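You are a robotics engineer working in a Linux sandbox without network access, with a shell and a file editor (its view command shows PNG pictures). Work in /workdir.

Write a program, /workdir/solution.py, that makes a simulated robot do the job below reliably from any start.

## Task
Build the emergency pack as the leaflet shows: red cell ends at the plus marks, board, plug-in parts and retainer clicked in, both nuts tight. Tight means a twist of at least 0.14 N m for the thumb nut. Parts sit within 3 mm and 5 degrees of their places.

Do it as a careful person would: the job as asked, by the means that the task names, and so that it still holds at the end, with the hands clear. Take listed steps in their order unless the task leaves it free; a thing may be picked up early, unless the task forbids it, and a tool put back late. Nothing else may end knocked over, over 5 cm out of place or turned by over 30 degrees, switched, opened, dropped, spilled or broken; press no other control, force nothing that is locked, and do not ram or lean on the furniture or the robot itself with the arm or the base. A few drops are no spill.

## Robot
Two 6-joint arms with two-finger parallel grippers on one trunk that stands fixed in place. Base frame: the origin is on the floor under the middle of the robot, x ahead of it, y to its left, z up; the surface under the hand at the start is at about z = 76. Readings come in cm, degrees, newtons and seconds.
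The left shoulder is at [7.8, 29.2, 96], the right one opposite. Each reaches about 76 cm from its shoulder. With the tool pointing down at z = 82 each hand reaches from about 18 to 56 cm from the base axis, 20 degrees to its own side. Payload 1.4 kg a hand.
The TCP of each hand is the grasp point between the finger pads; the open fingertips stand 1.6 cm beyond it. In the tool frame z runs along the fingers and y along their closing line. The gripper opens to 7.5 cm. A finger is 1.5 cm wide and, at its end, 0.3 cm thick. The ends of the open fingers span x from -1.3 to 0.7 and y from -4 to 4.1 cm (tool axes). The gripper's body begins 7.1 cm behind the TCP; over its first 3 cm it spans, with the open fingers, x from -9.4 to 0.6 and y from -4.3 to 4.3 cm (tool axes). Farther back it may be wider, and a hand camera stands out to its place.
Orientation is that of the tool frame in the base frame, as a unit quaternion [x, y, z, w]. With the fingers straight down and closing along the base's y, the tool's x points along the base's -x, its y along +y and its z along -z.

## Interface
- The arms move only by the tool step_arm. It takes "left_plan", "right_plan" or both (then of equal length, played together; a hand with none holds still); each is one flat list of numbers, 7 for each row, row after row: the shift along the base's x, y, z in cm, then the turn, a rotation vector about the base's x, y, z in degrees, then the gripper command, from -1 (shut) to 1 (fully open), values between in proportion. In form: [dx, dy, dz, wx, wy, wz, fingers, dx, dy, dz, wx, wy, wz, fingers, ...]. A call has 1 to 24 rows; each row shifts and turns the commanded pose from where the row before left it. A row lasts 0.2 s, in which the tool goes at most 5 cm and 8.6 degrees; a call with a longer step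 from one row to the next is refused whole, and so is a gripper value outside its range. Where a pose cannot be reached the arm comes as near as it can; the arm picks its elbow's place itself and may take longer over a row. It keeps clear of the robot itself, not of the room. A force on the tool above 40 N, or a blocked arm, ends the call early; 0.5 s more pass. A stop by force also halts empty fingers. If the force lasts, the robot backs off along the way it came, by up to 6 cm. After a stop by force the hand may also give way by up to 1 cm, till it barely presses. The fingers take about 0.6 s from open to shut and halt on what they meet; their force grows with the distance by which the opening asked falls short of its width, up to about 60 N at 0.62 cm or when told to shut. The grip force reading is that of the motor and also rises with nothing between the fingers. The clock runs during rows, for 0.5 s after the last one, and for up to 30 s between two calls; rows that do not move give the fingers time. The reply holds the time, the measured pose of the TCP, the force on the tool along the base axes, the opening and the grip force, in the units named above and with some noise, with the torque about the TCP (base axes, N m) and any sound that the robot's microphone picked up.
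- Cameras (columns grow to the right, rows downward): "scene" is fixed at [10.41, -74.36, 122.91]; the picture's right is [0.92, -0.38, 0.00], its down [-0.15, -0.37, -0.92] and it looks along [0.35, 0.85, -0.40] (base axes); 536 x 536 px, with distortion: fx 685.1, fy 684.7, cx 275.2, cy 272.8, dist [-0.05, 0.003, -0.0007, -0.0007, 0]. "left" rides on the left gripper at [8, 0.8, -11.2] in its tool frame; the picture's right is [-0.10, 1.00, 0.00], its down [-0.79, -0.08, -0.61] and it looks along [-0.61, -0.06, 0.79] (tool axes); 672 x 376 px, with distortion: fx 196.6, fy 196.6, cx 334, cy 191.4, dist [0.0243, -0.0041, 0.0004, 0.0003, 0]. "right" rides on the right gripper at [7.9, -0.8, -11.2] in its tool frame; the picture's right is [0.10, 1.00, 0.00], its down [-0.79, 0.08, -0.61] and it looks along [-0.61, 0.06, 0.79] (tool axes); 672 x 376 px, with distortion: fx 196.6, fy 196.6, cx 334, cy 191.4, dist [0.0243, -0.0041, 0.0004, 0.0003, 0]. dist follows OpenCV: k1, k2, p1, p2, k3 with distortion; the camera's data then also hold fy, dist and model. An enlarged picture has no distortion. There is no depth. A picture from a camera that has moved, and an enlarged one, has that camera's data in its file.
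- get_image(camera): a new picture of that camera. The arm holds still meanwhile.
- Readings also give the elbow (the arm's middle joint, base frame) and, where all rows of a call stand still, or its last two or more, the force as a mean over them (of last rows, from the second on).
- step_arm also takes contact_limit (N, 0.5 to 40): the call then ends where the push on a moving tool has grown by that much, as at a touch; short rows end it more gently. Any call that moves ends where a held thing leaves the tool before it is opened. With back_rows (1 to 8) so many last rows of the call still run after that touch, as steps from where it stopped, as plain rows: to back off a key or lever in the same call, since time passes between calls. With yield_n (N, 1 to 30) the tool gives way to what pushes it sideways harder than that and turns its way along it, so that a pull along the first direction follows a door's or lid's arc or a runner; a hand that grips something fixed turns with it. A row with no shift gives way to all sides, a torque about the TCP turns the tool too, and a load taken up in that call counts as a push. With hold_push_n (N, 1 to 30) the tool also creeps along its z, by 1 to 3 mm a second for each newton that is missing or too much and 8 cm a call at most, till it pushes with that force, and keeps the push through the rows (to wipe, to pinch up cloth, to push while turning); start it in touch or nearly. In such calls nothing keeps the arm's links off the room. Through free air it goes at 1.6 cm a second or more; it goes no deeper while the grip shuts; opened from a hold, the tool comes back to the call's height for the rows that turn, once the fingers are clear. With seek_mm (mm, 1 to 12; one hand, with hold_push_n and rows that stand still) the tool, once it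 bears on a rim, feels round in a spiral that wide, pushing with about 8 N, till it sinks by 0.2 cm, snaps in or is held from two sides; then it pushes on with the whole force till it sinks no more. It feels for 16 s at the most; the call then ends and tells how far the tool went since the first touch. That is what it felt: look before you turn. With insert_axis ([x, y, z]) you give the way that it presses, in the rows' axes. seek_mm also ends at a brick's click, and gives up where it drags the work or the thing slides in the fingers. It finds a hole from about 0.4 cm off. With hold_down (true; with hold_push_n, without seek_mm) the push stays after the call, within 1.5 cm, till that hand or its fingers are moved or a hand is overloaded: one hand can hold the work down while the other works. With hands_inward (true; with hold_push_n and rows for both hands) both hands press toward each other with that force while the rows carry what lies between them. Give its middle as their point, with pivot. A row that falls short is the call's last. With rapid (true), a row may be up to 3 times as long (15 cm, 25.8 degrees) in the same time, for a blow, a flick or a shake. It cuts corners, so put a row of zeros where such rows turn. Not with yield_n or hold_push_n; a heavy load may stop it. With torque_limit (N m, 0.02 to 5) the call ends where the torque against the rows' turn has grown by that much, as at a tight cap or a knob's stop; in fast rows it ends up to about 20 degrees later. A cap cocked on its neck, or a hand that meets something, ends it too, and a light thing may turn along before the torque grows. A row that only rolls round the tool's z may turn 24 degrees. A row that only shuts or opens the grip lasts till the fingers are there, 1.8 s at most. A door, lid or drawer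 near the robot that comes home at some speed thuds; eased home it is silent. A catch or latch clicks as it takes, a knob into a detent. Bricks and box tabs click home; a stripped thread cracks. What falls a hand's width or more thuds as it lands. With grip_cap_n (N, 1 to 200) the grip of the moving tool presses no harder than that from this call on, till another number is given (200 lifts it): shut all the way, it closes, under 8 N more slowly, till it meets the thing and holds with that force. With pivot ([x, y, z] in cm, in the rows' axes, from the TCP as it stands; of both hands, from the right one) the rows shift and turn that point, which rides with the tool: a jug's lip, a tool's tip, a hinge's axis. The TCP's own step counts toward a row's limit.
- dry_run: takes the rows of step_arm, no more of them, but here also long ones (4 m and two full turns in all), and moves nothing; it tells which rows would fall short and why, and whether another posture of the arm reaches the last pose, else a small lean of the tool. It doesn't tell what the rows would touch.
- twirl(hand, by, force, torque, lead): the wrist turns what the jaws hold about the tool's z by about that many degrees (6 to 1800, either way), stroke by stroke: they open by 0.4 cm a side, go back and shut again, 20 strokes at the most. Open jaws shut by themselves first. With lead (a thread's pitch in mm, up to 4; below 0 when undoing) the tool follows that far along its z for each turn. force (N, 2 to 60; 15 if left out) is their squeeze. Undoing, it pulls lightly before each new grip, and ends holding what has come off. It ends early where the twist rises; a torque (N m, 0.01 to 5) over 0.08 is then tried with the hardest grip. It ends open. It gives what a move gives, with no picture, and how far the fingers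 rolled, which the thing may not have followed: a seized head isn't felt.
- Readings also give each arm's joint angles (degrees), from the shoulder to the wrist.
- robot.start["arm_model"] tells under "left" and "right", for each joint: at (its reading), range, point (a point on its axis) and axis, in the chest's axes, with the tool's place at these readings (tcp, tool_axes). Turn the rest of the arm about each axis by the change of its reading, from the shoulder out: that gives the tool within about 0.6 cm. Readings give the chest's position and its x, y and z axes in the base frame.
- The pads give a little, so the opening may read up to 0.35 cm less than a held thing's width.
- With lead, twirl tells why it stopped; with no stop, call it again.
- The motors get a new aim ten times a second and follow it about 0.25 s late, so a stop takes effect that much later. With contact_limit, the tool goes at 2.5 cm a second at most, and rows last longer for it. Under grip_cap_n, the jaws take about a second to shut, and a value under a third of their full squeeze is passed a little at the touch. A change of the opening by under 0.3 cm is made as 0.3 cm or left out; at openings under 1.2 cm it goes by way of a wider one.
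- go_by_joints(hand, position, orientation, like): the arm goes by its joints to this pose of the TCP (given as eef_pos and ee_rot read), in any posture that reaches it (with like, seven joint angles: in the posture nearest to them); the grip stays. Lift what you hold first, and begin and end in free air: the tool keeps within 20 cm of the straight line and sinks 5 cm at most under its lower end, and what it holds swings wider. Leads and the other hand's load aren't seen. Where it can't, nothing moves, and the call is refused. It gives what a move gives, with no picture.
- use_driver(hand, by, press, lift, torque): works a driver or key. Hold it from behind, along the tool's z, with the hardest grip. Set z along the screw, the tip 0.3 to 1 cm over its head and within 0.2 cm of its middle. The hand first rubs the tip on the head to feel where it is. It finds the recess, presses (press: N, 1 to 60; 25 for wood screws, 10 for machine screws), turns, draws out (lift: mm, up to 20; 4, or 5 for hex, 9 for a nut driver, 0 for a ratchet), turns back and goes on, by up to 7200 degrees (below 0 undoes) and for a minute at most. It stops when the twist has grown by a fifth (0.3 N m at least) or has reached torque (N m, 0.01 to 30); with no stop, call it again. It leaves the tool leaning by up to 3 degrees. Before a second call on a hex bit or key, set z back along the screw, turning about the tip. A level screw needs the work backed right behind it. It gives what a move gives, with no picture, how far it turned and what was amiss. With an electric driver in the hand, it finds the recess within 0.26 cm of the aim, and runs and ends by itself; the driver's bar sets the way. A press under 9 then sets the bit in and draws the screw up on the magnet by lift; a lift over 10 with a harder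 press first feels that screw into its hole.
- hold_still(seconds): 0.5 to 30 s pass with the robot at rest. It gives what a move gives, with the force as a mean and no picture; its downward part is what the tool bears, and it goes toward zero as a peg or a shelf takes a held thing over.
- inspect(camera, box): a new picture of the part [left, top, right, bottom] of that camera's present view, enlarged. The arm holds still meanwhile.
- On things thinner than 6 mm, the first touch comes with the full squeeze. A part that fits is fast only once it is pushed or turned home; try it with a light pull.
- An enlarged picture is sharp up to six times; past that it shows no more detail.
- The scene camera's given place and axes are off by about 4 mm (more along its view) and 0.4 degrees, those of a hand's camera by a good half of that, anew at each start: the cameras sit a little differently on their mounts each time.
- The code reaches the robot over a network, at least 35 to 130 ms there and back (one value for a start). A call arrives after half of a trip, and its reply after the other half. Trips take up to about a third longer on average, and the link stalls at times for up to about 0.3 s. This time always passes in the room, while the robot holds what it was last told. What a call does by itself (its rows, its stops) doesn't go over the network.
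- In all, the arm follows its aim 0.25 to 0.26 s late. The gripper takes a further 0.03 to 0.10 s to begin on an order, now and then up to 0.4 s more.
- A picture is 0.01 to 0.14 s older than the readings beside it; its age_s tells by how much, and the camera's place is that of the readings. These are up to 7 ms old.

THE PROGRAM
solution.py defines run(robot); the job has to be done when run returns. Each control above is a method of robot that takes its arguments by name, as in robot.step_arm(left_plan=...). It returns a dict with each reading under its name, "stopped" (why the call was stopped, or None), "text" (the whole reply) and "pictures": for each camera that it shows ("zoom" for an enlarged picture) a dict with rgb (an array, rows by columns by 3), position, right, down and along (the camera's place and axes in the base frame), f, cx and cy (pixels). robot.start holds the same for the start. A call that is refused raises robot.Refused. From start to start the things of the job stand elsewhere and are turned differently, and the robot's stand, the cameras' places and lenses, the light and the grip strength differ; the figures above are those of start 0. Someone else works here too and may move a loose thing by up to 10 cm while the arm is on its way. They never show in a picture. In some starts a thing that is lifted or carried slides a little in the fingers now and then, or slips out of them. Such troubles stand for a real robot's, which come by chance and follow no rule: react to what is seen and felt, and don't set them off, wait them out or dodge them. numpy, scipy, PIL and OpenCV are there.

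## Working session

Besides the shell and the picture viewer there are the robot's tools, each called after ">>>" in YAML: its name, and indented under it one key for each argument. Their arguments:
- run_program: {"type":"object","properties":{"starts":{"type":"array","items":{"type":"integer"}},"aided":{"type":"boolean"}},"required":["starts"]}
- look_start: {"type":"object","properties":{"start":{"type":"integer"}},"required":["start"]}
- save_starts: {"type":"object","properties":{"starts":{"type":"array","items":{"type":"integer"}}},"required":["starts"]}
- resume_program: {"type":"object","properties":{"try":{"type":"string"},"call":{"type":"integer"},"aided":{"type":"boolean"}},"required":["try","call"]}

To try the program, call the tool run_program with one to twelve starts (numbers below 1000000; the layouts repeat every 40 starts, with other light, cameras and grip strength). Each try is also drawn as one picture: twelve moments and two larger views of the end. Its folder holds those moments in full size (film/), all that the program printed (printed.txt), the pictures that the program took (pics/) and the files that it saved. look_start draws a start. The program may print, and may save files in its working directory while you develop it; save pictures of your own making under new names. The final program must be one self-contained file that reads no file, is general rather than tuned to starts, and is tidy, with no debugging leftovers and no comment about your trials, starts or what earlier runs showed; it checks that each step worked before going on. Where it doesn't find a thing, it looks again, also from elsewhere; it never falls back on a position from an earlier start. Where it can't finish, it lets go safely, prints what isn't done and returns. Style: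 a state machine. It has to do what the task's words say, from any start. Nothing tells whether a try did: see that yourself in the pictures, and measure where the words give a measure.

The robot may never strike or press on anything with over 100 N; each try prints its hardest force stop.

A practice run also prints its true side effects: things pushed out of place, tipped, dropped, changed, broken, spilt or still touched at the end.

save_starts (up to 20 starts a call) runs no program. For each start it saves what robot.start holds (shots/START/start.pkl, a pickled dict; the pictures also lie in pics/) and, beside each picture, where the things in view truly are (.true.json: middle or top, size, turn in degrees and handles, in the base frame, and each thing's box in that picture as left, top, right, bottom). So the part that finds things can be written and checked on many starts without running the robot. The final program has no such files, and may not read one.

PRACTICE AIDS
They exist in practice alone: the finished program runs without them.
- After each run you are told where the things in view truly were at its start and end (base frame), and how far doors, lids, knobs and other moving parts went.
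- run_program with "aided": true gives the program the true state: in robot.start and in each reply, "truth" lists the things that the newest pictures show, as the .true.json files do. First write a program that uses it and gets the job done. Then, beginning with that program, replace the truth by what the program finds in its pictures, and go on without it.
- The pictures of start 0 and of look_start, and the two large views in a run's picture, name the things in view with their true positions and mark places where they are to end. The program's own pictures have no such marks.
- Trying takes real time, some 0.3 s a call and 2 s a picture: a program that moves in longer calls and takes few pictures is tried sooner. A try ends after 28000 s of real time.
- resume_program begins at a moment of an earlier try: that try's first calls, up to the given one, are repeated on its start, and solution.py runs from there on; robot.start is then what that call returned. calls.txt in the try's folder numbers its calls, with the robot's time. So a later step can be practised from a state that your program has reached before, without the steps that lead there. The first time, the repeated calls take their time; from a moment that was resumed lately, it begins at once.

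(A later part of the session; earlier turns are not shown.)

```bash
cd /workdir && cat src/l_handling.py
```

```text
# ---------------------------------------------------------------- handling

SPARE = 0.22
SHOWN = 0.52                 # the share of a thing's edges that has to show
CLICKING = ("board", "retainer", *PLUGS)

# How high above its seat a part begins to enter, and from how high the seat shows under it.
ENTRY = {"board": 0.8, "cell": 0.8, "retainer": 0.6, "cover": 1.45, "nut": 1.05, **dict.fromkeys(PLUGS, 0.7)}
OVERVIEW = {"cover": 4.7, "nut": 4.2}
STUD_SIGHT = 3.0             # the height of a nut from which all of its stud shows
NUT_WIDTH, NUT_OPENING = 2.16, 3.8
NUT_GRIP = 2.1               # how high the tool is above the foot of the nut that it turns
THREAD_LENGTH, THREAD_PITCH = 0.6, 0.08
PULL = 0.9                   # how far a nut is pulled to try its thread
TIGHT = 0.2                  # the twist (N m) to which a nut is tightened, well above the 0.14 that it needs
CELL_DROP = 0.3              # a cell is let go about this far above its seat, to keep the fingers off the sockets


def feelers(kind):
    """The offsets with which a part is tried, one after the other, when it meets the rim of its seat."""
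    shifts = [pose(0.15 * axis) for axis in (X, -X, Y, -Y)]
    turns = [pose(rotation=rz(k * min(math.degrees(0.15 / kind.reach), 10))) for k in (1, -1) if kind.name != "nut"]
    return [np.eye(4)] * 2 + (turns + shifts if kind.name == "button" else shifts + turns)


class BadGrip(Trouble):
    """The held thing has to be put down and taken anew."""


class Fitter(Worker):
    """Picks things up, puts them down and fits them."""

    def hover(self, arm, tool, least=3.0):
        """Go above a tool pose, clear of what stands round it; tells whether there was a way."""
        ground = self.bench.ground()
        height = max(least, 0.6 - ground.above(ground.wide, apply(tool, hand_points(arm))))
        return self.travel(arm, arm.kinematics.tool(raised_reading(arm, tool, height), arm.play))

    def rise(self, arm, height):
        arm.follow(arm.way([raised_reading(arm, arm.pose, height)], 1.0))

    def measure(self, arm, view, thing, shift, turn):
        """Correct the pose of a thing on the bench from a picture."""
        if thing in self.bench.family(self.bench.case):
            self.bench.level_case()
        self.screen(arm, view, apply(thing.pose, thing.kind.hull), self.bench.family(thing))
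        find = functools.partial(find_shape, reach=2 * shift) if thing.kind.radius < SMALL else find_large_shape
        fit = find(self.bench.assembly(thing), thing.pose, view, self.bench.spread(thing, shift, turn))
        if fit.support < SHOWN or thing.kind.name == "nut" and wrong_way_up(fit.pose, view):
            thing.lose()
            raise Trouble(f"the {thing.name} is not where it was")
        thing.move(find_spin(thing.kind.shape, fit.pose, view) if thing.name == "button" else fit.pose)

    def measure_load(self, arm, view, fresh=False):
        """Find from a picture how the held thing sits in the hand; unless the grip is fresh it may have slid down."""
        thing, tool = arm.load, view.camera @ inv(arm.kinematics.mount)
        shape, pinch = self.bench.assembly(thing), apply(tool, PINCH)
        self.bench.screen(view, apply(tool @ thing.gripped, thing.kind.hull), [])

        def fit_near(pitch, doubt, slide, reach):
            T = tool @ pose(PINCH, ry(pitch)) @ pose(-PINCH) @ thing.gripped
            spread = spread_about(T, pinch, [doubt, 0.04, 0.04], [1.0, 5.0, 1.5], tool[:3, :3])
            spread[:3, :3] += slide ** 2 * np.outer(T[2, :3], T[2, :3])
            return find_shape(shape, T, view, spread, reach)

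        fit = fit_near(0, 0.15, 0.04, 0.4) if fresh else fit_near(0, 0.04, 0.3, 0.4)
        if fit.support < SHOWN + 0.08 and not fresh:
            wide = max((fit_near(pitch, 0.2, 0.8, 1.2) for pitch in (0, -12, 12, -25, 25)), key=lambda f: f.support)
            if wide.support > max(fit.support, SHOWN) + 0.1:
                apart = np.subtract(*(view.project(apply(f.pose, thing.kind.hull)) for f in (fit, wide)))
                if np.abs(apart).max() > 0.25 * view.scale(pinch):
                    fit, thing.gripped = wide, inv(tool) @ wide.pose
        if fit.support < SHOWN:
            raise BadGrip(f"the {thing.name} does not show in the hand")
        spin = inv(fit.pose) @ find_spin(shape, fit.pose, view) if thing.name == "button" else np.eye(4)
        thing.in_hand, thing.gripped = inv(tool) @ fit.pose @ spin, thing.gripped @ spin

    def load_points(self, arm):
        return apply(arm.pose @ arm.load.in_hand, arm.load.kind.hull)

    def check_load(self, arm, beside=np.empty((0, 3)), margin=0.8):
        """Look at the held thing and at some points beside it, and make sure that it has not slid; gives the view."""
        thing = arm.load
        arm.rest()
        view, before = arm.look(np.vstack([self.load_points(arm), beside]), margin), thing.in_hand
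        self.measure_load(arm, view)
        slide = np.linalg.norm(apply(thing.in_hand, thing.kind.centre) - apply(before, thing.kind.centre))
        if slide > 0.45 or thing.kind.turn_between(before, thing.in_hand) > 8:
            raise Trouble(f"the {thing.name} has slid in the hand")
        return view

    def approach(self, arm, thing, grasp, width):
        """Bring the open fingers on both sides of a thing; tells whether there was a way to it."""
        kind = thing.kind
        arm.grip = min(width + 2.0, FULL_OPENING)
        if not self.hover(arm, kind.squared(thing.pose) @ grasp):
            return False
        before = thing.middle
        self.measure(arm, arm.look(apply(thing.pose, kind.hull), 1.0), thing, 0.3, 3.0)
        if np.linalg.norm(thing.middle - before) > 0.7:
            raise Trouble(f"the {thing.name} has been moved")
        tool = kind.squared(thing.pose) @ grasp
        arm.grip = min(width + 2 * SPARE + 0.1, FULL_OPENING)
        ground = self.bench.ground()
        clear = 0.4 - ground.above(ground.near, apply(tool, place_fingers(width, SPARE)))
        arm.settle(shifted(tool, max(clear, 0.8) * Z))
        if arm.descend(tool, 0.5):
            if arm.pose[2, 3] > tool[2, 3] + 0.45:
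                self.bench.lose_near(thing.middle, 2.0)
                raise Trouble(f"the fingers meet something beside the {thing.name}")
            arm.shift(0.1 * Z)
        return True

    def drag(self, arm, thing, grasp, width, shift):
        """Pinch a thing gently and draw it over the table; tells whether there was a way to it."""
        if not self.approach(arm, thing, grasp, width):
            return False
        arm.fingers(0.0, GENTLE)
        thing.move(shifted(thing.pose, shift))
        arm.line(shifted(arm.pose, shift + 0.3 * Z), 0.7)
        arm.fingers(min(width + 0.7, FULL_OPENING))
        self.rise(arm, 3.0)
        return True

    def pick(self, arm, thing, grasp, width):
        """Take a thing by a grasp; tells whether there was a way to it."""
        kind = thing.kind
        if not self.approach(arm, thing, grasp, width):
            return False
        arm.fingers(0.0)
        if not -0.4 < arm.opening - width < 0.2:
            arm.fingers(min(max(arm.opening, width) + 0.7, FULL_OPENING))
            thing.lose()
            raise Trouble(f"the fingers did not close on the {thing.name}")
        thing.seen = kind.squared(thing.pose) if kind.name == "cell" else thing.pose
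        off = inv(arm.pose) @ kind.squared(thing.pose) @ grasp
        snapped = pose(apply(off, PINCH) * [1, 0, 1], ry(rotvec(off)[1])) @ pose(-PINCH)
        thing.in_hand = thing.gripped = snapped @ inv(off) @ inv(arm.pose) @ thing.pose
        arm.load, arm.load_width = thing, arm.opening
        with contextlib.suppress(BadGrip):
            self.measure_load(arm, arm.look(self.load_points(arm), 0.8), fresh=True)
        thing.gripped = thing.in_hand
        self.rise(arm, 3.0)
        if kind.radius < SMALL:
            arm.fingers(0.0, GENTLE)
        return True

    def let_go(self, arm):
        """Open the fingers; where their tips are wedged between other things, ease them and try a little higher."""
        thing, wanted = arm.load, min(arm.opening + 0.7, FULL_OPENING)
        thing.seen, thing.in_hand, arm.load = arm.pose @ thing.in_hand, None, None
        arm.fingers(wanted)
        for _ in range(6):
            if arm.opening < wanted - 0.2:
                arm.fingers(arm.opening - 0.3)
                arm.shift(0.25 * Z)
                arm.fingers(wanted)

    def set_down(self, arm, place):
        """Put the held thing on the table below the hand."""
        thing, shown = arm.load, True
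        try:
            self.check_load(arm)
        except BadGrip:
            shown = False
        tool = place @ inv(thing.in_hand)
        arm.settle(shifted(tool, (0.6 if shown else 1.8) * Z), 0.1)
        arm.descend(shifted(tool, -0.6 * Z))
        if shown and arm.pose[2, 3] > tool[2, 3] + 0.8:
            self.bench.lose_near(place[:3, 3], thing.kind.radius + 10)
            raise Trouble(f"something lies under the {thing.name}")
        self.let_go(arm)
        thing.seen = self.bench.flattened(thing.kind, thing.seen)[1]
        if not shown:
            thing.lose()
        self.rise(arm, 3.0)

    def reach_seat(self, arm, aim):
        """Go where the held part and its seat both show; tells whether there was a way."""
        thing = arm.load
        tools = np.array([aim @ pose(y * Y) @ inv(thing.in_hand) for y in ((-7, 7) if thing.name == "cover" else (0,))])
        costs = reach_cost(arm, self.bench.ground(), tools) + 0.2 * np.abs(tools[:, 0, 3] - 33)
        return any(self.hover(arm, tools[k], OVERVIEW.get(thing.kind.name, 3.0)) for k in np.argsort(costs))

    def sight_pair(self, arm, shift):
        """Measure the held part and its host in one picture; gives the view."""
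        thing = arm.load
        view = self.check_load(arm, apply(thing.home, thing.kind.hull * [1, 1, 0]), 1.5)
        self.measure(arm, view, thing.host, shift, 3 * shift)
        return view

    def find_stud(self, arm):
        """Correct the pack's place by the stud under the held nut, which is sighted from two sides."""
        nut, total, middle = arm.load, np.zeros((3, 3)), np.zeros(3)
        quarter = self.sweep(arm, nut, arm.pose, 1, 90)
        for poses in (quarter, quarter[::-1]):
            arm.follow(poses)
            view = self.sight_pair(arm, 0.3)
            fit = fit_edges(STUD, nut.home, [view], [0.1, 0.1, 0.02, 0.1, 0.1, 0.1], (8, 4, 3))
            point = apply(fit.pose if fit.support > SHOWN else nut.home, 0.7 * Z)
            sight = unit(point - view.camera[:3, 3])
            weight = np.eye(3) - 0.97 * np.outer(sight, sight)
            total, middle = total + weight, middle + weight @ point
        nut.host.move(shifted(nut.host.pose, np.linalg.solve(total, middle) - apply(nut.home, 0.7 * Z)))

    def line_up(self, arm, aim, height):
        """Bring the held part above its aim, which is given from its seat; gives the tool's pose at the aim."""
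        tool = arm.load.home @ aim @ inv(arm.load.in_hand)
        if np.linalg.norm(gap(arm.pose, tool)[0][:2]) > 0.8:
            arm.arrive(shifted(tool, max(arm.pose[2, 3] - tool[2, 3], height) * Z), [])
        arm.settle(shifted(tool, height * Z), 0.04)
        return tool

    def enter(self, arm, aim):
        """Put the held part into its seat; tells how high above its aim it stopped."""
        thing, name = arm.load, arm.load.kind.name
        arm.fingers(0.0)
        self.sight_pair(arm, 0.3)
        if name == "nut":
            self.line_up(arm, aim, STUD_SIGHT)
            self.find_stud(arm)
        elif name != "cover":
            self.line_up(arm, aim, ENTRY[name] + 0.6)
            self.sight_pair(arm, 0.1)
        tool = self.line_up(arm, aim, ENTRY[name] + 0.25)
        if name in CLICKING:
            arm.ease(arm.push(tool[2, 3], ENTRY[name], 26.0))
        elif name == "cell":
            tool = shifted(tool, (thing.home[2, 3] - apply(tool, place_fingers(0, 0))[:, 2].min()) * Z)
            arm.descend(tool, 0.15)
        else:
            arm.descend(shifted(tool, -0.3 * Z), 0.15)
        return arm.pose[2, 3] - tool[2, 3]

    def touch(self, arm, host, spot, most_lean, shunned=None):
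        """Bring the shut fingertips just above a spot on a thing; gives the tool's height at the touch, or None.

        The hand keeps as far as it can from the upright through the place `shunned`.
        """
        point = apply(host.pose, spot)
        outward = rz(heading(point - arm_base(arm.side)))
        tools = np.array([pose(point, outward @ rz(way) @ ry(-lean) @ tool_down(yaw - way)) @ pose(-PINCH - 0.25 * Z)
                          for way, lean, yaw in grid((0, -45, 45), range(0, most_lean + 1, 10), range(0, 360, 15))])
        costs = grip_costs([arm], self.bench.ground(), pose(0.6 * Z) @ tools, np.zeros(len(tools)))[0]
        if shunned is not None:
            apart = np.linalg.norm((carried(tools, BODY_POINTS) - shunned)[..., :2], axis=2).min(1)
            costs += 0.7 * np.maximum(22 - apart, 0)
        arm.grip = SHUT
        for k in np.argsort(costs)[:30:6]:
            if costs[k] < NEVER and self.hover(arm, tools[k]) and arm.can_follow(arm.way([arm.reading_for(tools[k])])):
                self.measure(arm, arm.look(point + circle(0, 0, 1, 0, 4), 3.0), host, 0.3, 1.0)
                tool = shifted(tools[k], apply(host.pose, spot) - point)
                arm.settle(shifted(tool, 0.8 * Z))
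                return tool[2, 3]
        return None

    def press(self, thing):
        """Press a part that stands in its seat with the shut fingertips; gives the arm that did it."""
        corners = thing.kind.corners
        top = apply(thing.seat, corners[corners[:, 2] > corners[:, 2].max() - 0.05].mean(0))
        for arm in sorted(self.arms, key=lambda arm: np.linalg.norm(thing.middle - arm_base(arm.side))):
            z = self.touch(arm, thing.host, top, 20)
            if z is not None:
                arm.ease(arm.push(z, 0.9, 32.0))
                self.rise(arm, 3.0)
                return arm
        raise Trouble(f"no hand can press the {thing.name}")

    def steady(self, arm, nut):
        """Hold the cover down at the end away from a nut."""
        self.together = nut.held
        z = self.touch(arm, self.bench.case, [-9.4 * np.sign(nut.seat[0, 3]), 0, COVER_TOP], 50, nut.home[:3, 3])
        if z is None or arm.push(z, 0.9, 12.0) < 5:
            raise Trouble("no hand can hold the pack down")
        self.together = True

    def draw_back(self, arm):
        """Lift a hand off the work."""
        self.together = False
        if arm.pose[2, 3] < TABLE_Z + 10:
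            self.rise(arm, 4.0)

    def find_in_seat(self, arm, thing):
        """Look at a part that should be in its seat; gives its pose, or None if it doesn't show there."""
        arm.rest()
        view = arm.look(apply(thing.pose, thing.kind.hull), 1.5)
        self.measure(arm, view, thing.host, 0.2, 1.0)
        self.bench.screen(view, apply(thing.pose, thing.kind.hull), [thing])
        spread = spread_about(thing.pose, thing.middle, [0.06, 0.06, 0.4], [2.0, 2.0, 2.0])
        fit = find_shape(thing.kind.shape, thing.pose, view, spread, 0.5)
        return fit.pose if fit.support > SHOWN else None

    def sweep(self, arm, nut, tool, way, most=180):
        """The poses through which a tool pose can be turned round a nut's stud: clockwise, or back if `way` is -1."""
        stud = nut.home[:3, 3]
        tools = np.array([pose(stud, rz(-way * angle)) @ pose(-stud) @ tool for angle in np.arange(0, most + 1, 7.5)])
        ground = self.bench.ground(self.bench.family(self.bench.case))
        costs = grip_costs([arm], ground, tools, np.full(len(tools), arm.opening))[0]
        free = (costs < NEVER) & (np.abs(inverse(arm.side, tools)[:, 5]) < 105) | (np.arange(len(tools)) < 3)
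        for count in range(np.argmin(np.append(free, False)), 1, -3):
            poses = arm.way([arm.reading_for(T) for T in tools[1:count]], turn=8.5)
            if arm.can_follow(poses):
                return poses
        raise Trouble(f"the hand has no room to turn the {nut.name}")

    def sight_seat(self, arm, nut):
        """Measure the pack at a nut; gives the camera's pose as seen from the nut's seat."""
        view = arm.look(apply(nut.home, circle(0, 0, 3.2, 0, 8)), 0.5)
        self.measure(arm, view, nut.host, 0.3, 1.0)
        return inv(nut.home) @ view.camera

    def start_thread(self, arm, nut):
        """Turn the held nut onto its stud; tells whether a light pull then takes the pack along."""
        nut.level = min((arm.pose @ nut.in_hand)[2, 3], nut.home[2, 3] + THREAD_LENGTH)
        arm.follow(self.sweep(arm, nut, shifted(arm.pose, -0.35 * Z), 1))
        low = self.sight_seat(arm, nut)
        arm.rows([np.append(PULL * Z, np.zeros(3)) / 4] * 4)
        try:
            high = self.sight_seat(arm, nut)
        finally:
            arm.shift(-0.7 * PULL * Z)
        sight, caught, free = (unit(inv(T)[:3, 3]) for T in (high, low, shifted(low, PULL * Z)))
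        return sight @ caught > sight @ free

    def at_nut(self, arm, nut, yaw=None):
        """The upright tool pose that grips a nut on its stud, unless told otherwise turned like the hand."""
        yaw = heading(arm.pose[:3, 1]) - 90 if yaw is None else yaw
        return pose(np.append(nut.home[:2, 3], nut.level + NUT_GRIP), tool_down(yaw))

    def straddle(self, arm, nut):
        """Bring the open fingers on both sides of a nut on its stud."""
        tools = np.array([self.at_nut(arm, nut, yaw) for yaw in range(0, 360, 30)])
        costs = reach_cost(arm, self.bench.ground(), tools) + np.nan_to_num(np.abs(inverse(arm.side, tools)[:, 5])) / 50
        arm.grip = NUT_OPENING
        if not any(self.hover(arm, tools[k]) for k in np.argsort(costs)[:4] if costs[k] < NEVER):
            raise Trouble(f"no arm gets to the {nut.name}")
        self.sight_seat(arm, nut)
        arm.settle(shifted(self.at_nut(arm, nut), 1.6 * Z), 0.1)
        arm.descend(self.at_nut(arm, nut), 0.5)

    def sight_nut(self, arm, nut):
        """Correct the pack's place by a nut on its stud, while the other hand holds the far end."""
        self.bench.level_case()
        view = arm.look(apply(nut.home, circle(0, 0, 3.2, 0, 8)), 0.5)
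        stud, far = (apply(nut.host.pose, k * nut.seat[:3, 3]) * [1, 1, 0] for k in (1, -1))
        T = pose(stud + nut.level * Z)
        fit = find_shape(nut.kind.shape, T, view, spread_about(T, T[:3, 3], [0.3, 0.3, 0.08], 0.7), 0.6)
        if fit.support < SHOWN:
            self.measure(arm, view, nut.host, 0.3, 1.0)
        else:
            seen = fit.pose[:3, 3] * [1, 1, 0]
            nut.host.move(pose(seen, rz(heading(seen - far) - heading(stud - far))) @ pose(-stud) @ nut.host.pose)

    def grip_nut(self, arm, nut):
        """Turn the open hand back round a nut on its stud and close it; tells whether it holds the nut."""
        if np.linalg.norm(gap(arm.pose, self.at_nut(arm, nut))[0]) > 1.2:
            self.straddle(arm, nut)
        arm.fingers(NUT_OPENING)
        arm.follow(self.sweep(arm, nut, shifted(self.at_nut(arm, nut), 0.15 * Z), -1))
        self.sight_nut(arm, nut)
        tool = self.at_nut(arm, nut)
        if np.linalg.norm(gap(arm.pose, tool)[0]) > 1.0:
            return False
        arm.settle(tool, 0.08, 3)
        arm.fingers(0.0)
        return abs(arm.opening - NUT_WIDTH) < 0.3

    def stroke(self, arm, nut, twists):
        """Turn a nut as far as the wrist goes and note the twists felt; tells whether it is tight."""
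        if not self.grip_nut(arm, nut):
            arm.fingers(NUT_OPENING)
            self.rise(arm, 2.5)
            T = self.find_in_seat(arm, nut)
            if T is None:
                nut.unfit()
                raise Trouble(f"the {nut.name} is not on its stud")
            nut.level = min(nut.level, T[2, 3])
            return False
        start, felt = arm.q[5], 0.0
        poses = self.sweep(arm, nut, self.at_nut(arm, nut), 1)
        while len(poses) > 1 and felt < TIGHT:
            count = 3 if twists and twists[-1] - np.median(twists) > 0.4 * TIGHT else 8
            arm.follow(poses[:count + 1])
            poses = poses[count:]
            twists.append(arm.twist)
            felt = np.mean(twists[-4:]) - np.median(twists)
        nut.level = max(nut.level - THREAD_PITCH * abs(arm.q[5] - start) / 360, nut.home[2, 3])
        arm.fingers(NUT_OPENING)
        return felt >= TIGHT
```

```bash
cd /workdir && cat src/k_robot.py src/e_arm.py
```

```text
# ----------------------------------------------------------- moving and seeing

# For the left arm: where the tool goes to view the table, its heading and its lean. The right one mirrors them.
STATIONS = [(30, 32, 99, 0, -10), (33, 16, 98, -60, 5), (42, 12, 97, -25, 15), (44, 34, 97, 10, 15),
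            (32, 46, 97, 50, -5)]
PARKING = (28, 45, 96, 0, 0)
SHUT = 0.3


def station(side, x, y, z, yaw, lean):
    return pose([x, -SIDE[side] * y, z], tool_down(-SIDE[side] * yaw, lean))


class Worker:
    """Both arms at the bench: getting about, and finding and measuring things."""

    def __init__(self, robot):
        self.arms = [Arm(robot, side) for side in SIDE]
        self.bench = Bench()
        self.calibration = Calibration({arm.side: arm.kinematics for arm in self.arms})
        self.calibrated = False
        self.together = False    # whether both hands are at the pack; else one is parked while the other moves
        self.random = np.random.default_rng(0)

    def other(self, arm):
        return self.arms[arm is self.arms[0]]

    def free_arms(self):
        return [arm for arm in self.arms if arm.load is None]

    def travel(self, arm, goal, alone=True):
        """Take the tool to a pose by a way that is clear; tells whether there was one."""
        if alone and not self.together:
            self.park(self.other(arm))
        for route in itertools.islice(find_route(arm, self.bench.ground(layer=4.2), goal), 3):
            if arm.can_follow(arm.way(route + [arm.reading_for(goal)])):
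                arm.arrive(goal, route)
                return True
        return False

    def park(self, arm):
        """Take a hand out of the other's way; with a load it stays low and well over the table."""
        goal = station(arm.side, *PARKING)
        if arm.load is not None:
            ground = self.bench.ground(layer=4.2)
            goal[:3, 3] = np.clip(goal[:3, 3], *(self.bench.table_corners + [[10, 10, TABLE_Z], [-10, -10, TABLE_Z]]))
            goal[2, 3] += 1.5 - ground.above(ground.wide, apply(goal, hand_points(arm)))
        if np.linalg.norm(gap(arm.pose, goal)[0]) > 6 and not self.travel(arm, goal, alone=False):
            raise Trouble(f"the {arm.side} arm finds no way out")

    def seat_camera(self, arm):
        """Find how the hand's camera sits, from a picture of the fingers."""
        arm.grip = 1.5
        self.park(arm)
        for _ in range(4):
            arm.fingers(1.5)
            seat = find_seat(arm.look(apply(arm.pose, -0.7 * X), 3.3), arm.opening)
            if seat is not None:
                arm.kinematics.seat = seat
                return
            arm.line(shifted(arm.pose, [3, 2 * SIDE[arm.side], 0]))
        raise Trouble(f"the {arm.side} camera does not show its fingers")

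    def survey(self, scatter=0.0):
        """Pictures of the whole table; `scatter` moves the stations about."""
        views = []
        for arm in self.free_arms():
            arm.grip, (width, height) = SHUT, arm.image_size
            for place in STATIONS:
                place = place + scatter * self.random.uniform(-1, 1, 5) * [3, 5, 1, 25, 10]
                if self.travel(arm, station(arm.side, *place)):
                    views += [arm.picture(box) for box in ([0, 0, width, height], [16, 0, width / 2 + 16, height / 2],
                                                           [width / 2 - 16, 0, width - 16, height / 2])]
        for arm in self.arms:
            own = [view for view in views if view.posture[0] == arm.side]
            if arm.table_colour is None and own:
                arm.table_colour = table_colour(own)
            for view in own:
                view.table = arm.table_colour
        return views

    def find_marks(self, views):
        """Find the case and the cover, and with them a first calibration; tells whether both arms saw them."""
        for arm in self.arms:
            arm.kinematics.errors = Kinematics.USUAL.copy()
        self.calibration = Calibration({arm.side: arm.kinematics for arm in self.arms})
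        for view in views:
            view.camera = self.calibration.camera(view.posture)
        found = [(name, view, fit) for view in views for name, fit in rough_sightings(view).items()]
        for name, least in MARKS.items():
            fits = [(view, fit) for kind, view, fit in found if kind == name and fit.support > least]
            groups = [[(view, fit) for view, fit in fits if alike(one.pose, fit.pose, 5, 20)] for _, one in fits]
            for view, fit in max(groups, key=lambda group: sum(fit.support - 0.4 for _, fit in group), default=[]):
                self.calibration.add(view, name, fit)
        if len(self.calibration.marks) < len(MARKS):
            return False
        self.calibration.solve()
        for view in views:
            self.sight_marks(view)
        sides = [view.posture[0] for (view, _), miss in self.calibration.solve().items() if miss < 8]
        return all(sides.count(side) >= 3 for side in SIDE)

    def sight_marks(self, view):
        sighted = [self.calibration.sight(view, name) for name in self.calibration.marks]
        if any(sighted):
            self.calibration.solve()
        for name, T in self.calibration.marks.items():
            self.bench.things[name].move(T)
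        return any(sighted)

    def calibrate(self, arm, wanted=7):
        """Look at the marks from the postures that tell the most about the arm's errors; tells which last showed."""
        calibration, good, shown = self.calibration, 0, {}
        weights = np.diag(1 / np.array([0.04, 0.04, 0.06, 0.3, 0.15, 0.1]))
        for attempt in range(2 * wanted):
            name = list(calibration.marks)[attempt % len(calibration.marks)]
            points = apply(calibration.marks[name], KINDS[name].hull[::7])
            tools, sights, costs = viewpoints(arm, self.bench.ground(), points, (22, 28, 35), 5.0)
            gains = {}
            for k in self.random.permutation(np.flatnonzero((costs < costs.min(initial=NEVER) + 3.5)))[:80]:
                posture = arm.side, arm.kinematics.reading(tools[k], arm.play), arm.play
                J = weights @ calibration.slopes(posture, name, calibration.marks[name])
                gains[k] = np.linalg.slogdet(np.eye(6) + J @ calibration.covariance @ J.T)[1] - 0.3 * costs[k]
            if any(self.travel(arm, tools[k]) for k in sorted(gains, key=gains.get, reverse=True)[:4]):
                view = arm.look(apply(calibration.marks[name], KINDS[name].corners), 2.0)
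                good += self.sight_marks(view)
                shown[name] = (view, name) in calibration.sightings
            if good == wanted:
                break
        return shown

    def screen(self, arm, view, points, without):
        """Tell a hand's view what may hide these points: things on the bench, and the hand's load."""
        self.bench.screen(view, points, without)
        if arm.load is not None:
            view.screens.append((arm.load.kind.shape, inv(arm.kinematics.mount) @ arm.load.in_hand, 0.06))

    def view_of(self, points, margin, unlike=(), **options):
        """Go where some points can be seen well, if possible unlike in earlier views, and take a picture."""
        ground, choices = self.bench.ground(), []
        for arm in (arm for arm in self.arms if arm.load is None or arm.load.kind.radius < SMALL):
            tools, sights, costs = viewpoints(arm, ground, points, **options)
            for view in unlike:
                costs = costs + 5 * ramp(sights @ unit(points.mean(0) - view.camera[:3, 3]), 0.75, 0.95)
            choices += [(costs[k] + 20 * (arm.load is not None), arm, tools[k]) for k in np.argsort(costs)[:12:3]]
        for _, arm, tool in sorted(choices, key=lambda choice: choice[0]):
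            arm.grip = SHUT if arm.load is None else arm.grip
            if self.travel(arm, tool):
                view = arm.look(points, margin)
                self.screen(arm, view, points, [])
                return view
        raise OutOfSight("no arm can look there")

    def examine(self, place, things):
        """Look closely at a place; gives whichever of these lost things lies there its pose."""
        kinds = {thing.kind.shaped(self.bench.assembly(thing)): thing for thing in reversed(things)}
        radius, floor = max(kind.radius for kind in kinds), float(self.bench.floor(things[0].kind, place))
        place = np.append(place[:2], floor + 0.8)
        views = [self.view_of(place + circle(0, 0, radius, 0, 8), 1.5)]
        guesses = [guess for kind in kinds
                   for guess in first_guesses(views[0], kind, place, floor, 2.0 + (radius > SMALL))]
        enough = 0.42 if things[0].name in FIXTURES else 0.58
        for least in (enough - 0.15, enough - 0.08, enough - 0.04):
            ranked = ranked_guesses(guesses)
            merit, best = ranked[0]
            if merit < least:
                return None
            rivals = [score for score, guess in ranked
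                      if guess.kind is not best.kind or best.kind.turn_between(guess.pose, best.pose) > 20]
            if len(views) > 1 and merit > enough + 0.1 and merit > max(rivals, default=0) + 0.04:
                break
            points = apply(best.pose, best.kind.hull)
            views.append(self.view_of(points, 1.2, unlike=views))
            guesses = [guess for score, guess in ranked[:6] if score > merit - 0.2]
            silhouettes = {kind: Silhouette(views[-1], kind, points.mean(0)) for kind in kinds}
            for guess in guesses:
                guess.refine(silhouettes[guess.kind], 0.7 if floor == TABLE_Z else 1.2)
            merit, best = ranked_guesses(guesses)[0]
            if merit < enough + 0.12 and things[0].name not in FIXTURES:
                guesses += best.tipped()
        merit, best = ranked_guesses(guesses)[0]
        middle = apply(best.pose, best.kind.centre)
        known = [thing.middle for thing in self.bench.placed() if 0.5 < thing.kind.radius / best.kind.radius < 2]
        if merit < enough or any(np.linalg.norm(other - middle) < 0.7 for other in known):
            return None
        kinds[best.kind].move(self.bench.settled(best.kind, best.pose))
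        return kinds[best.kind]

    def search(self, thing, tops, everywhere, near=None):
        """Look for a lost thing wherever these top views show its colour."""
        colour = PART_COLOURS.get(thing.kind.name)
        places = likely_places(tops, thing.kind, self.bench.open_ground(tops[0], thing.kind, everywhere))
        for place in (place for place in places if near is None or np.linalg.norm((place - near)[:2]) < 18):
            same = [other for other in self.bench.lost()
                    if other is not thing and colour and PART_COLOURS.get(other.kind.name) == colour]
            with contextlib.suppress(OutOfSight):
                if thing.pose is None:
                    self.examine(place, [thing] + same)

    def search_near(self, thing):
        """Look for a lost thing round the place where it last was."""
        views, points = [], circle(*thing.last[:2], 8 + thing.kind.radius, TABLE_Z + 1, 8)
        with contextlib.suppress(OutOfSight):
            if self.examine(thing.last, [thing]):
                return
            for _ in range(3):
                views.append(self.view_of(points, 5.0, unlike=views, distances=(29, 36, 45)))
        if views:
            self.search(thing, self.bench.top_views(views), True, thing.last)


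# -------------------------------------------------------------------- arms

class Trouble(Exception):
    """A step did not work out."""


class OutOfSight(Trouble):
    """No hand's camera can be brought to show a place."""


PLAY = np.array([0.1, 0.0, 0.0, 0.0, 0.08, 0.0])
RUN_UP = 6 * PLAY
FULL_OPENING = 7.5
FIRM, GENTLE = 200.0, 15.0   # caps on the grip (N): none for pushing and turning, and that for carrying small parts
SEATED = 0.35                # a part that is no higher than this above its seat has found it


class Kinematics:
    """What lies between an arm's readings and its true pose."""

    # Six each: the joints' offsets, their sag under load, the camera's seat, and the arm's (shift, tilt, reach).
    USUAL = np.array([0, 0, 0, 0, 0, 0, 0, 0.03, 0.08, 0.7, 0.3, 0, 0, 0, 0, 0, 0, 0, 0, 0, 0, 0, -0.4, 0.3])
    SPREAD = np.array([1, 1.5, 1.5, 2.5, 2.5, 4, 1e-3, 0.06, 0.12, 0.35, 0.7, 1e-3,
                       0.02, 0.04, 0.08, 0.2, 0.2, 0.2, 0.5, 0.4, 0.3, 0.4, 0.6, 0.25])

    def __init__(self, side):
        self.side, self.seat, self.errors = side, camera_mount(side), self.USUAL.copy()

    @property
    def mount(self):
        return nudge(self.seat, self.errors[12:18])

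    def outward(self, q):
        return rz(SIDE[self.side] * q[0])[:, 0]

    def base(self, q):
        """How the whole arm is displaced in a posture."""
        at = pose(arm_base(self.side))
        return nudge(at, np.append(self.errors[18:23], 0)) @ shifted(inv(at), self.errors[23] * self.outward(q))

    def drift(self, q, play):
        return self.errors[:6] + self.errors[6:12] * gravity_torques(self.side, q) - play

    def tool(self, q, play):
        return self.base(q) @ forward(self.side, q + self.drift(q, play))

    def reading(self, T, play):
        """The joint readings at which the tool truly has pose T."""
        q = inverse(self.side, shifted(T, 0.1 * (arm_base(self.side) - T[:3, 3])))
        for _ in range(3):
            q = inverse(self.side, inv(self.base(q)) @ T) - self.drift(q, play)
        return q


class Arm:
    """One arm with its hand and camera. Poses given to it and by it are true ones."""

    def __init__(self, robot, side):
        self.robot, self.side = robot, side
        self.kinematics = Kinematics(side)
        self.q, self.play = None, np.zeros(6)
        self.clicks = 0          # how many it has heard
        self.note(robot.start)
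        self.grip = self.opening
        self.cap = FIRM
        self.load = None         # the thing in the hand
        self.load_width = 0.0
        self.table_colour = None
        lens = robot.start["pictures"][side]
        self.focus, self.image_centre = float(lens["f"]), np.array([lens["cx"], lens["cy"]], float)
        self.image_size = np.array(lens["rgb"].shape[1::-1], float)

    def note(self, reply):
        self.read = pose(reply[self.side + "_eef_pos"], Rotation.from_quat(reply[self.side + "_ee_rot"]).as_matrix())
        q, coarse = inverse(self.side, self.read), np.delete(reply[self.side + "_joint angles"], 2)
        q = q if np.abs(q - coarse).max() < 1 else coarse
        if self.q is not None:
            self.play = np.clip(self.play + q - self.q, -PLAY, PLAY)
        self.q = q
        self.opening = reply[self.side + "_opening"]
        self.force = np.array(reply.get(self.side + "_mean force", reply[self.side + "_force"]))
        self.twist = reply[self.side + "_ft_torque"][2]
        self.clicks += any(sound in reply.get("text", "") for sound in ("heard: snap", "heard: click"))
        return reply

    def call(self, control, **arguments):
        try:
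            return getattr(self.robot, control)(**arguments)
        except self.robot.Refused as refusal:
            raise Trouble(f"the robot refused: {refusal}") from refusal

    @property
    def pose(self):
        return self.kinematics.tool(self.q, self.play)

    @property
    def camera(self):
        return self.pose @ self.kinematics.mount

    @property
    def command(self):
        return float(np.clip(2 * self.grip / FULL_OPENING - 1, -1, 1))

    def reading_for(self, T):
        q = self.kinematics.reading(T, self.play)
        if np.isnan(q).any():
            raise Trouble("a pose lies out of reach")
        change = q - self.q
        return q + np.where(np.abs(change) > 0.3 * PLAY, np.sign(change) * PLAY - self.play, 0)

    def rows(self, rows, **options):
        """Play rows of shift and turn with the present grip."""
        for first in range(0, len(rows), 24):
            plan = [float(v) for row in rows[first:first + 24] for v in (*row, self.command)]
            reply = self.note(self.call("step_arm", **{self.side + "_plan": plan}, **options))
            if reply["stopped"]:
                raise Trouble(f"the {self.side} arm was {reply['stopped']}")

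    def way(self, angles, step=4.0, turn=8.0):
        """The poses, at most `step` and `turn` apart, on the way through these joint readings."""
        poses, q = [self.read], self.q
        for goal in angles:
            probes = [forward(self.side, q + (goal - q) * f) for f in np.linspace(0, 1, 9)]
            lengths = np.linalg.norm([gap(a, b) for a, b in zip(probes, probes[1:])], axis=2)
            count = max(1, math.ceil(8 * (lengths / [step, turn]).max()))
            poses += [forward(self.side, q + (goal - q) * k / count) for k in range(1, count + 1)]
            q = goal
        return poses

    def can_follow(self, poses):
        """Whether the robot expects to get through these poses."""
        poses = [poses[k] for k in np.linspace(0, len(poses) - 1, min(len(poses), 25)).round().astype(int)]
        plan = [float(v) for a, b in zip(poses, poses[1:]) for v in (*np.concatenate(gap(a, b)), self.command)]
        try:
            reply = self.robot.dry_run(**{self.side + "_plan": plan})
        except self.robot.Refused:
            return False
        return not any("fall short" in key for key in reply)

    def follow(self, poses):
        self.rows([np.concatenate(gap(a, b)) for a, b in zip(poses, poses[1:])])

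    def line(self, T, step=1.5, turn=6.0):
        """Go straight to a pose."""
        shift, twist = gap(self.read, forward(self.side, self.reading_for(T)))
        count = max(1, math.ceil(np.linalg.norm(shift) / step), math.ceil(np.linalg.norm(twist) / turn))
        self.rows([np.append(shift, twist) / count] * count)

    def arrive(self, T, route):
        """Go by some joint readings to a pose, at last slowly and always from the side that settles the play."""
        self.follow(self.way(route + [self.reading_for(T) - RUN_UP], *((4.0, 8.0) if self.load is None else (3.0, 6.0))))
        if np.linalg.norm(gap(self.pose, T)[0]) > 2.5:
            raise Trouble(f"the {self.side} arm did not get there")
        self.line(T, 0.2, 0.3)

    def shift(self, by):
        self.rows([np.append(by, np.zeros(3))])

    def settle(self, T, within=0.05, tries=5):
        """Go straight to a pose and take up what the soft joints leave over."""
        for _ in range(tries):
            shift, twist = gap(self.pose, T)
            if np.linalg.norm(shift) > 0.4 or np.linalg.norm(twist) > 8 * within:
                self.line(T)
            elif np.linalg.norm(shift * [1, 1, 0.3]) > within:
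                self.shift(0.6 * shift)

    def descend(self, T, step=0.25, force=4.0):
        """Go down to a pose step by step; tells whether something stopped the hand with this force."""
        free, lag, push = self.force[2], 0.0, 0.0
        while self.pose[2, 3] > T[2, 3] + 0.06 and not (lag > 0.2 and push > force or lag > 4):
            left = T[:3, 3] - self.pose[:3, 3]
            move = np.append(0.5 * left[:2] * (push < 3), max(left[2], -step))
            self.shift(move)
            lag += self.pose[2, 3] - T[2, 3] + left[2] - move[2]
            push = self.force[2] - free
        stopped = lag > 0.2 and push > force or lag > 4
        give = max(lag, 0.2) / max(push, 4)
        for _ in range(4):
            if self.force[2] - free > 3 and lag > 0.15:
                self.shift(Z * give * (self.force[2] - free - 1))
        return stopped

    def push(self, z, entry, most):
        """Push down for the tool to get to height z, gently while above `entry`; it ends at a click."""
        free, clicks = self.force[2], self.clicks
        for _ in range(50):
            left, force = self.pose[2, 3] - z, self.force[2] - free
            if self.clicks > clicks or force > np.interp(left, [SEATED, entry], [most, min(most, 8)]) or left < -0.7:
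                break
            self.shift(-Z * (0.25 if force > 12 else 0.15))
        return self.force[2] - free

    def ease(self, force):
        """Take back a push of this force."""
        free = self.force[2] - force
        for _ in range(8):
            if self.force[2] - free > 2.5:
                self.shift(Z * (self.force[2] - free) / 25)

    def fingers(self, opening, cap=FIRM):
        options = {} if cap == self.cap else {"grip_cap_n": cap}
        self.grip, self.cap = opening, cap
        self.rows([np.zeros(6)], **options)

    def rest(self, seconds=0.5):
        return self.note(self.call("hold_still", seconds=seconds))

    def picture(self, box):
        """An enlarged picture of a part of the hand camera's view."""
        reply = self.call("inspect", camera=self.side, box=[int(round(v)) for v in box])
        view = View(reply["pictures"]["zoom"], self.camera)
        view.posture, view.table, view.own_screens = (self.side, self.q, self.play), self.table_colour, 2
        tool = inv(self.kinematics.mount)
        view.screens = [(fingers_shape(self.opening), tool, 0.08), (GRIPPER_BODY, tool, 0.2)]
        return view

    def look(self, points, margin=0.5, most=6.0):
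        """A picture, enlarged as far as it still shows these points."""
        seen = apply(inv(self.camera), np.reshape(points, (-1, 3)))
        depth = np.maximum(seen[:, 2:], 3.0)
        pixels, pad = seen[:, :2] / depth * self.focus + self.image_centre, margin / depth * self.focus
        low, high = np.clip([(pixels - pad).min(0), (pixels + pad).max(0)], 0, self.image_size)
        size = self.image_size * np.clip(((high - low) / self.image_size).max(), 1 / most, 1)
        corner = np.clip((low + high - size) / 2, 0, self.image_size - size)
        return self.picture([*corner, *(corner + size)])
```

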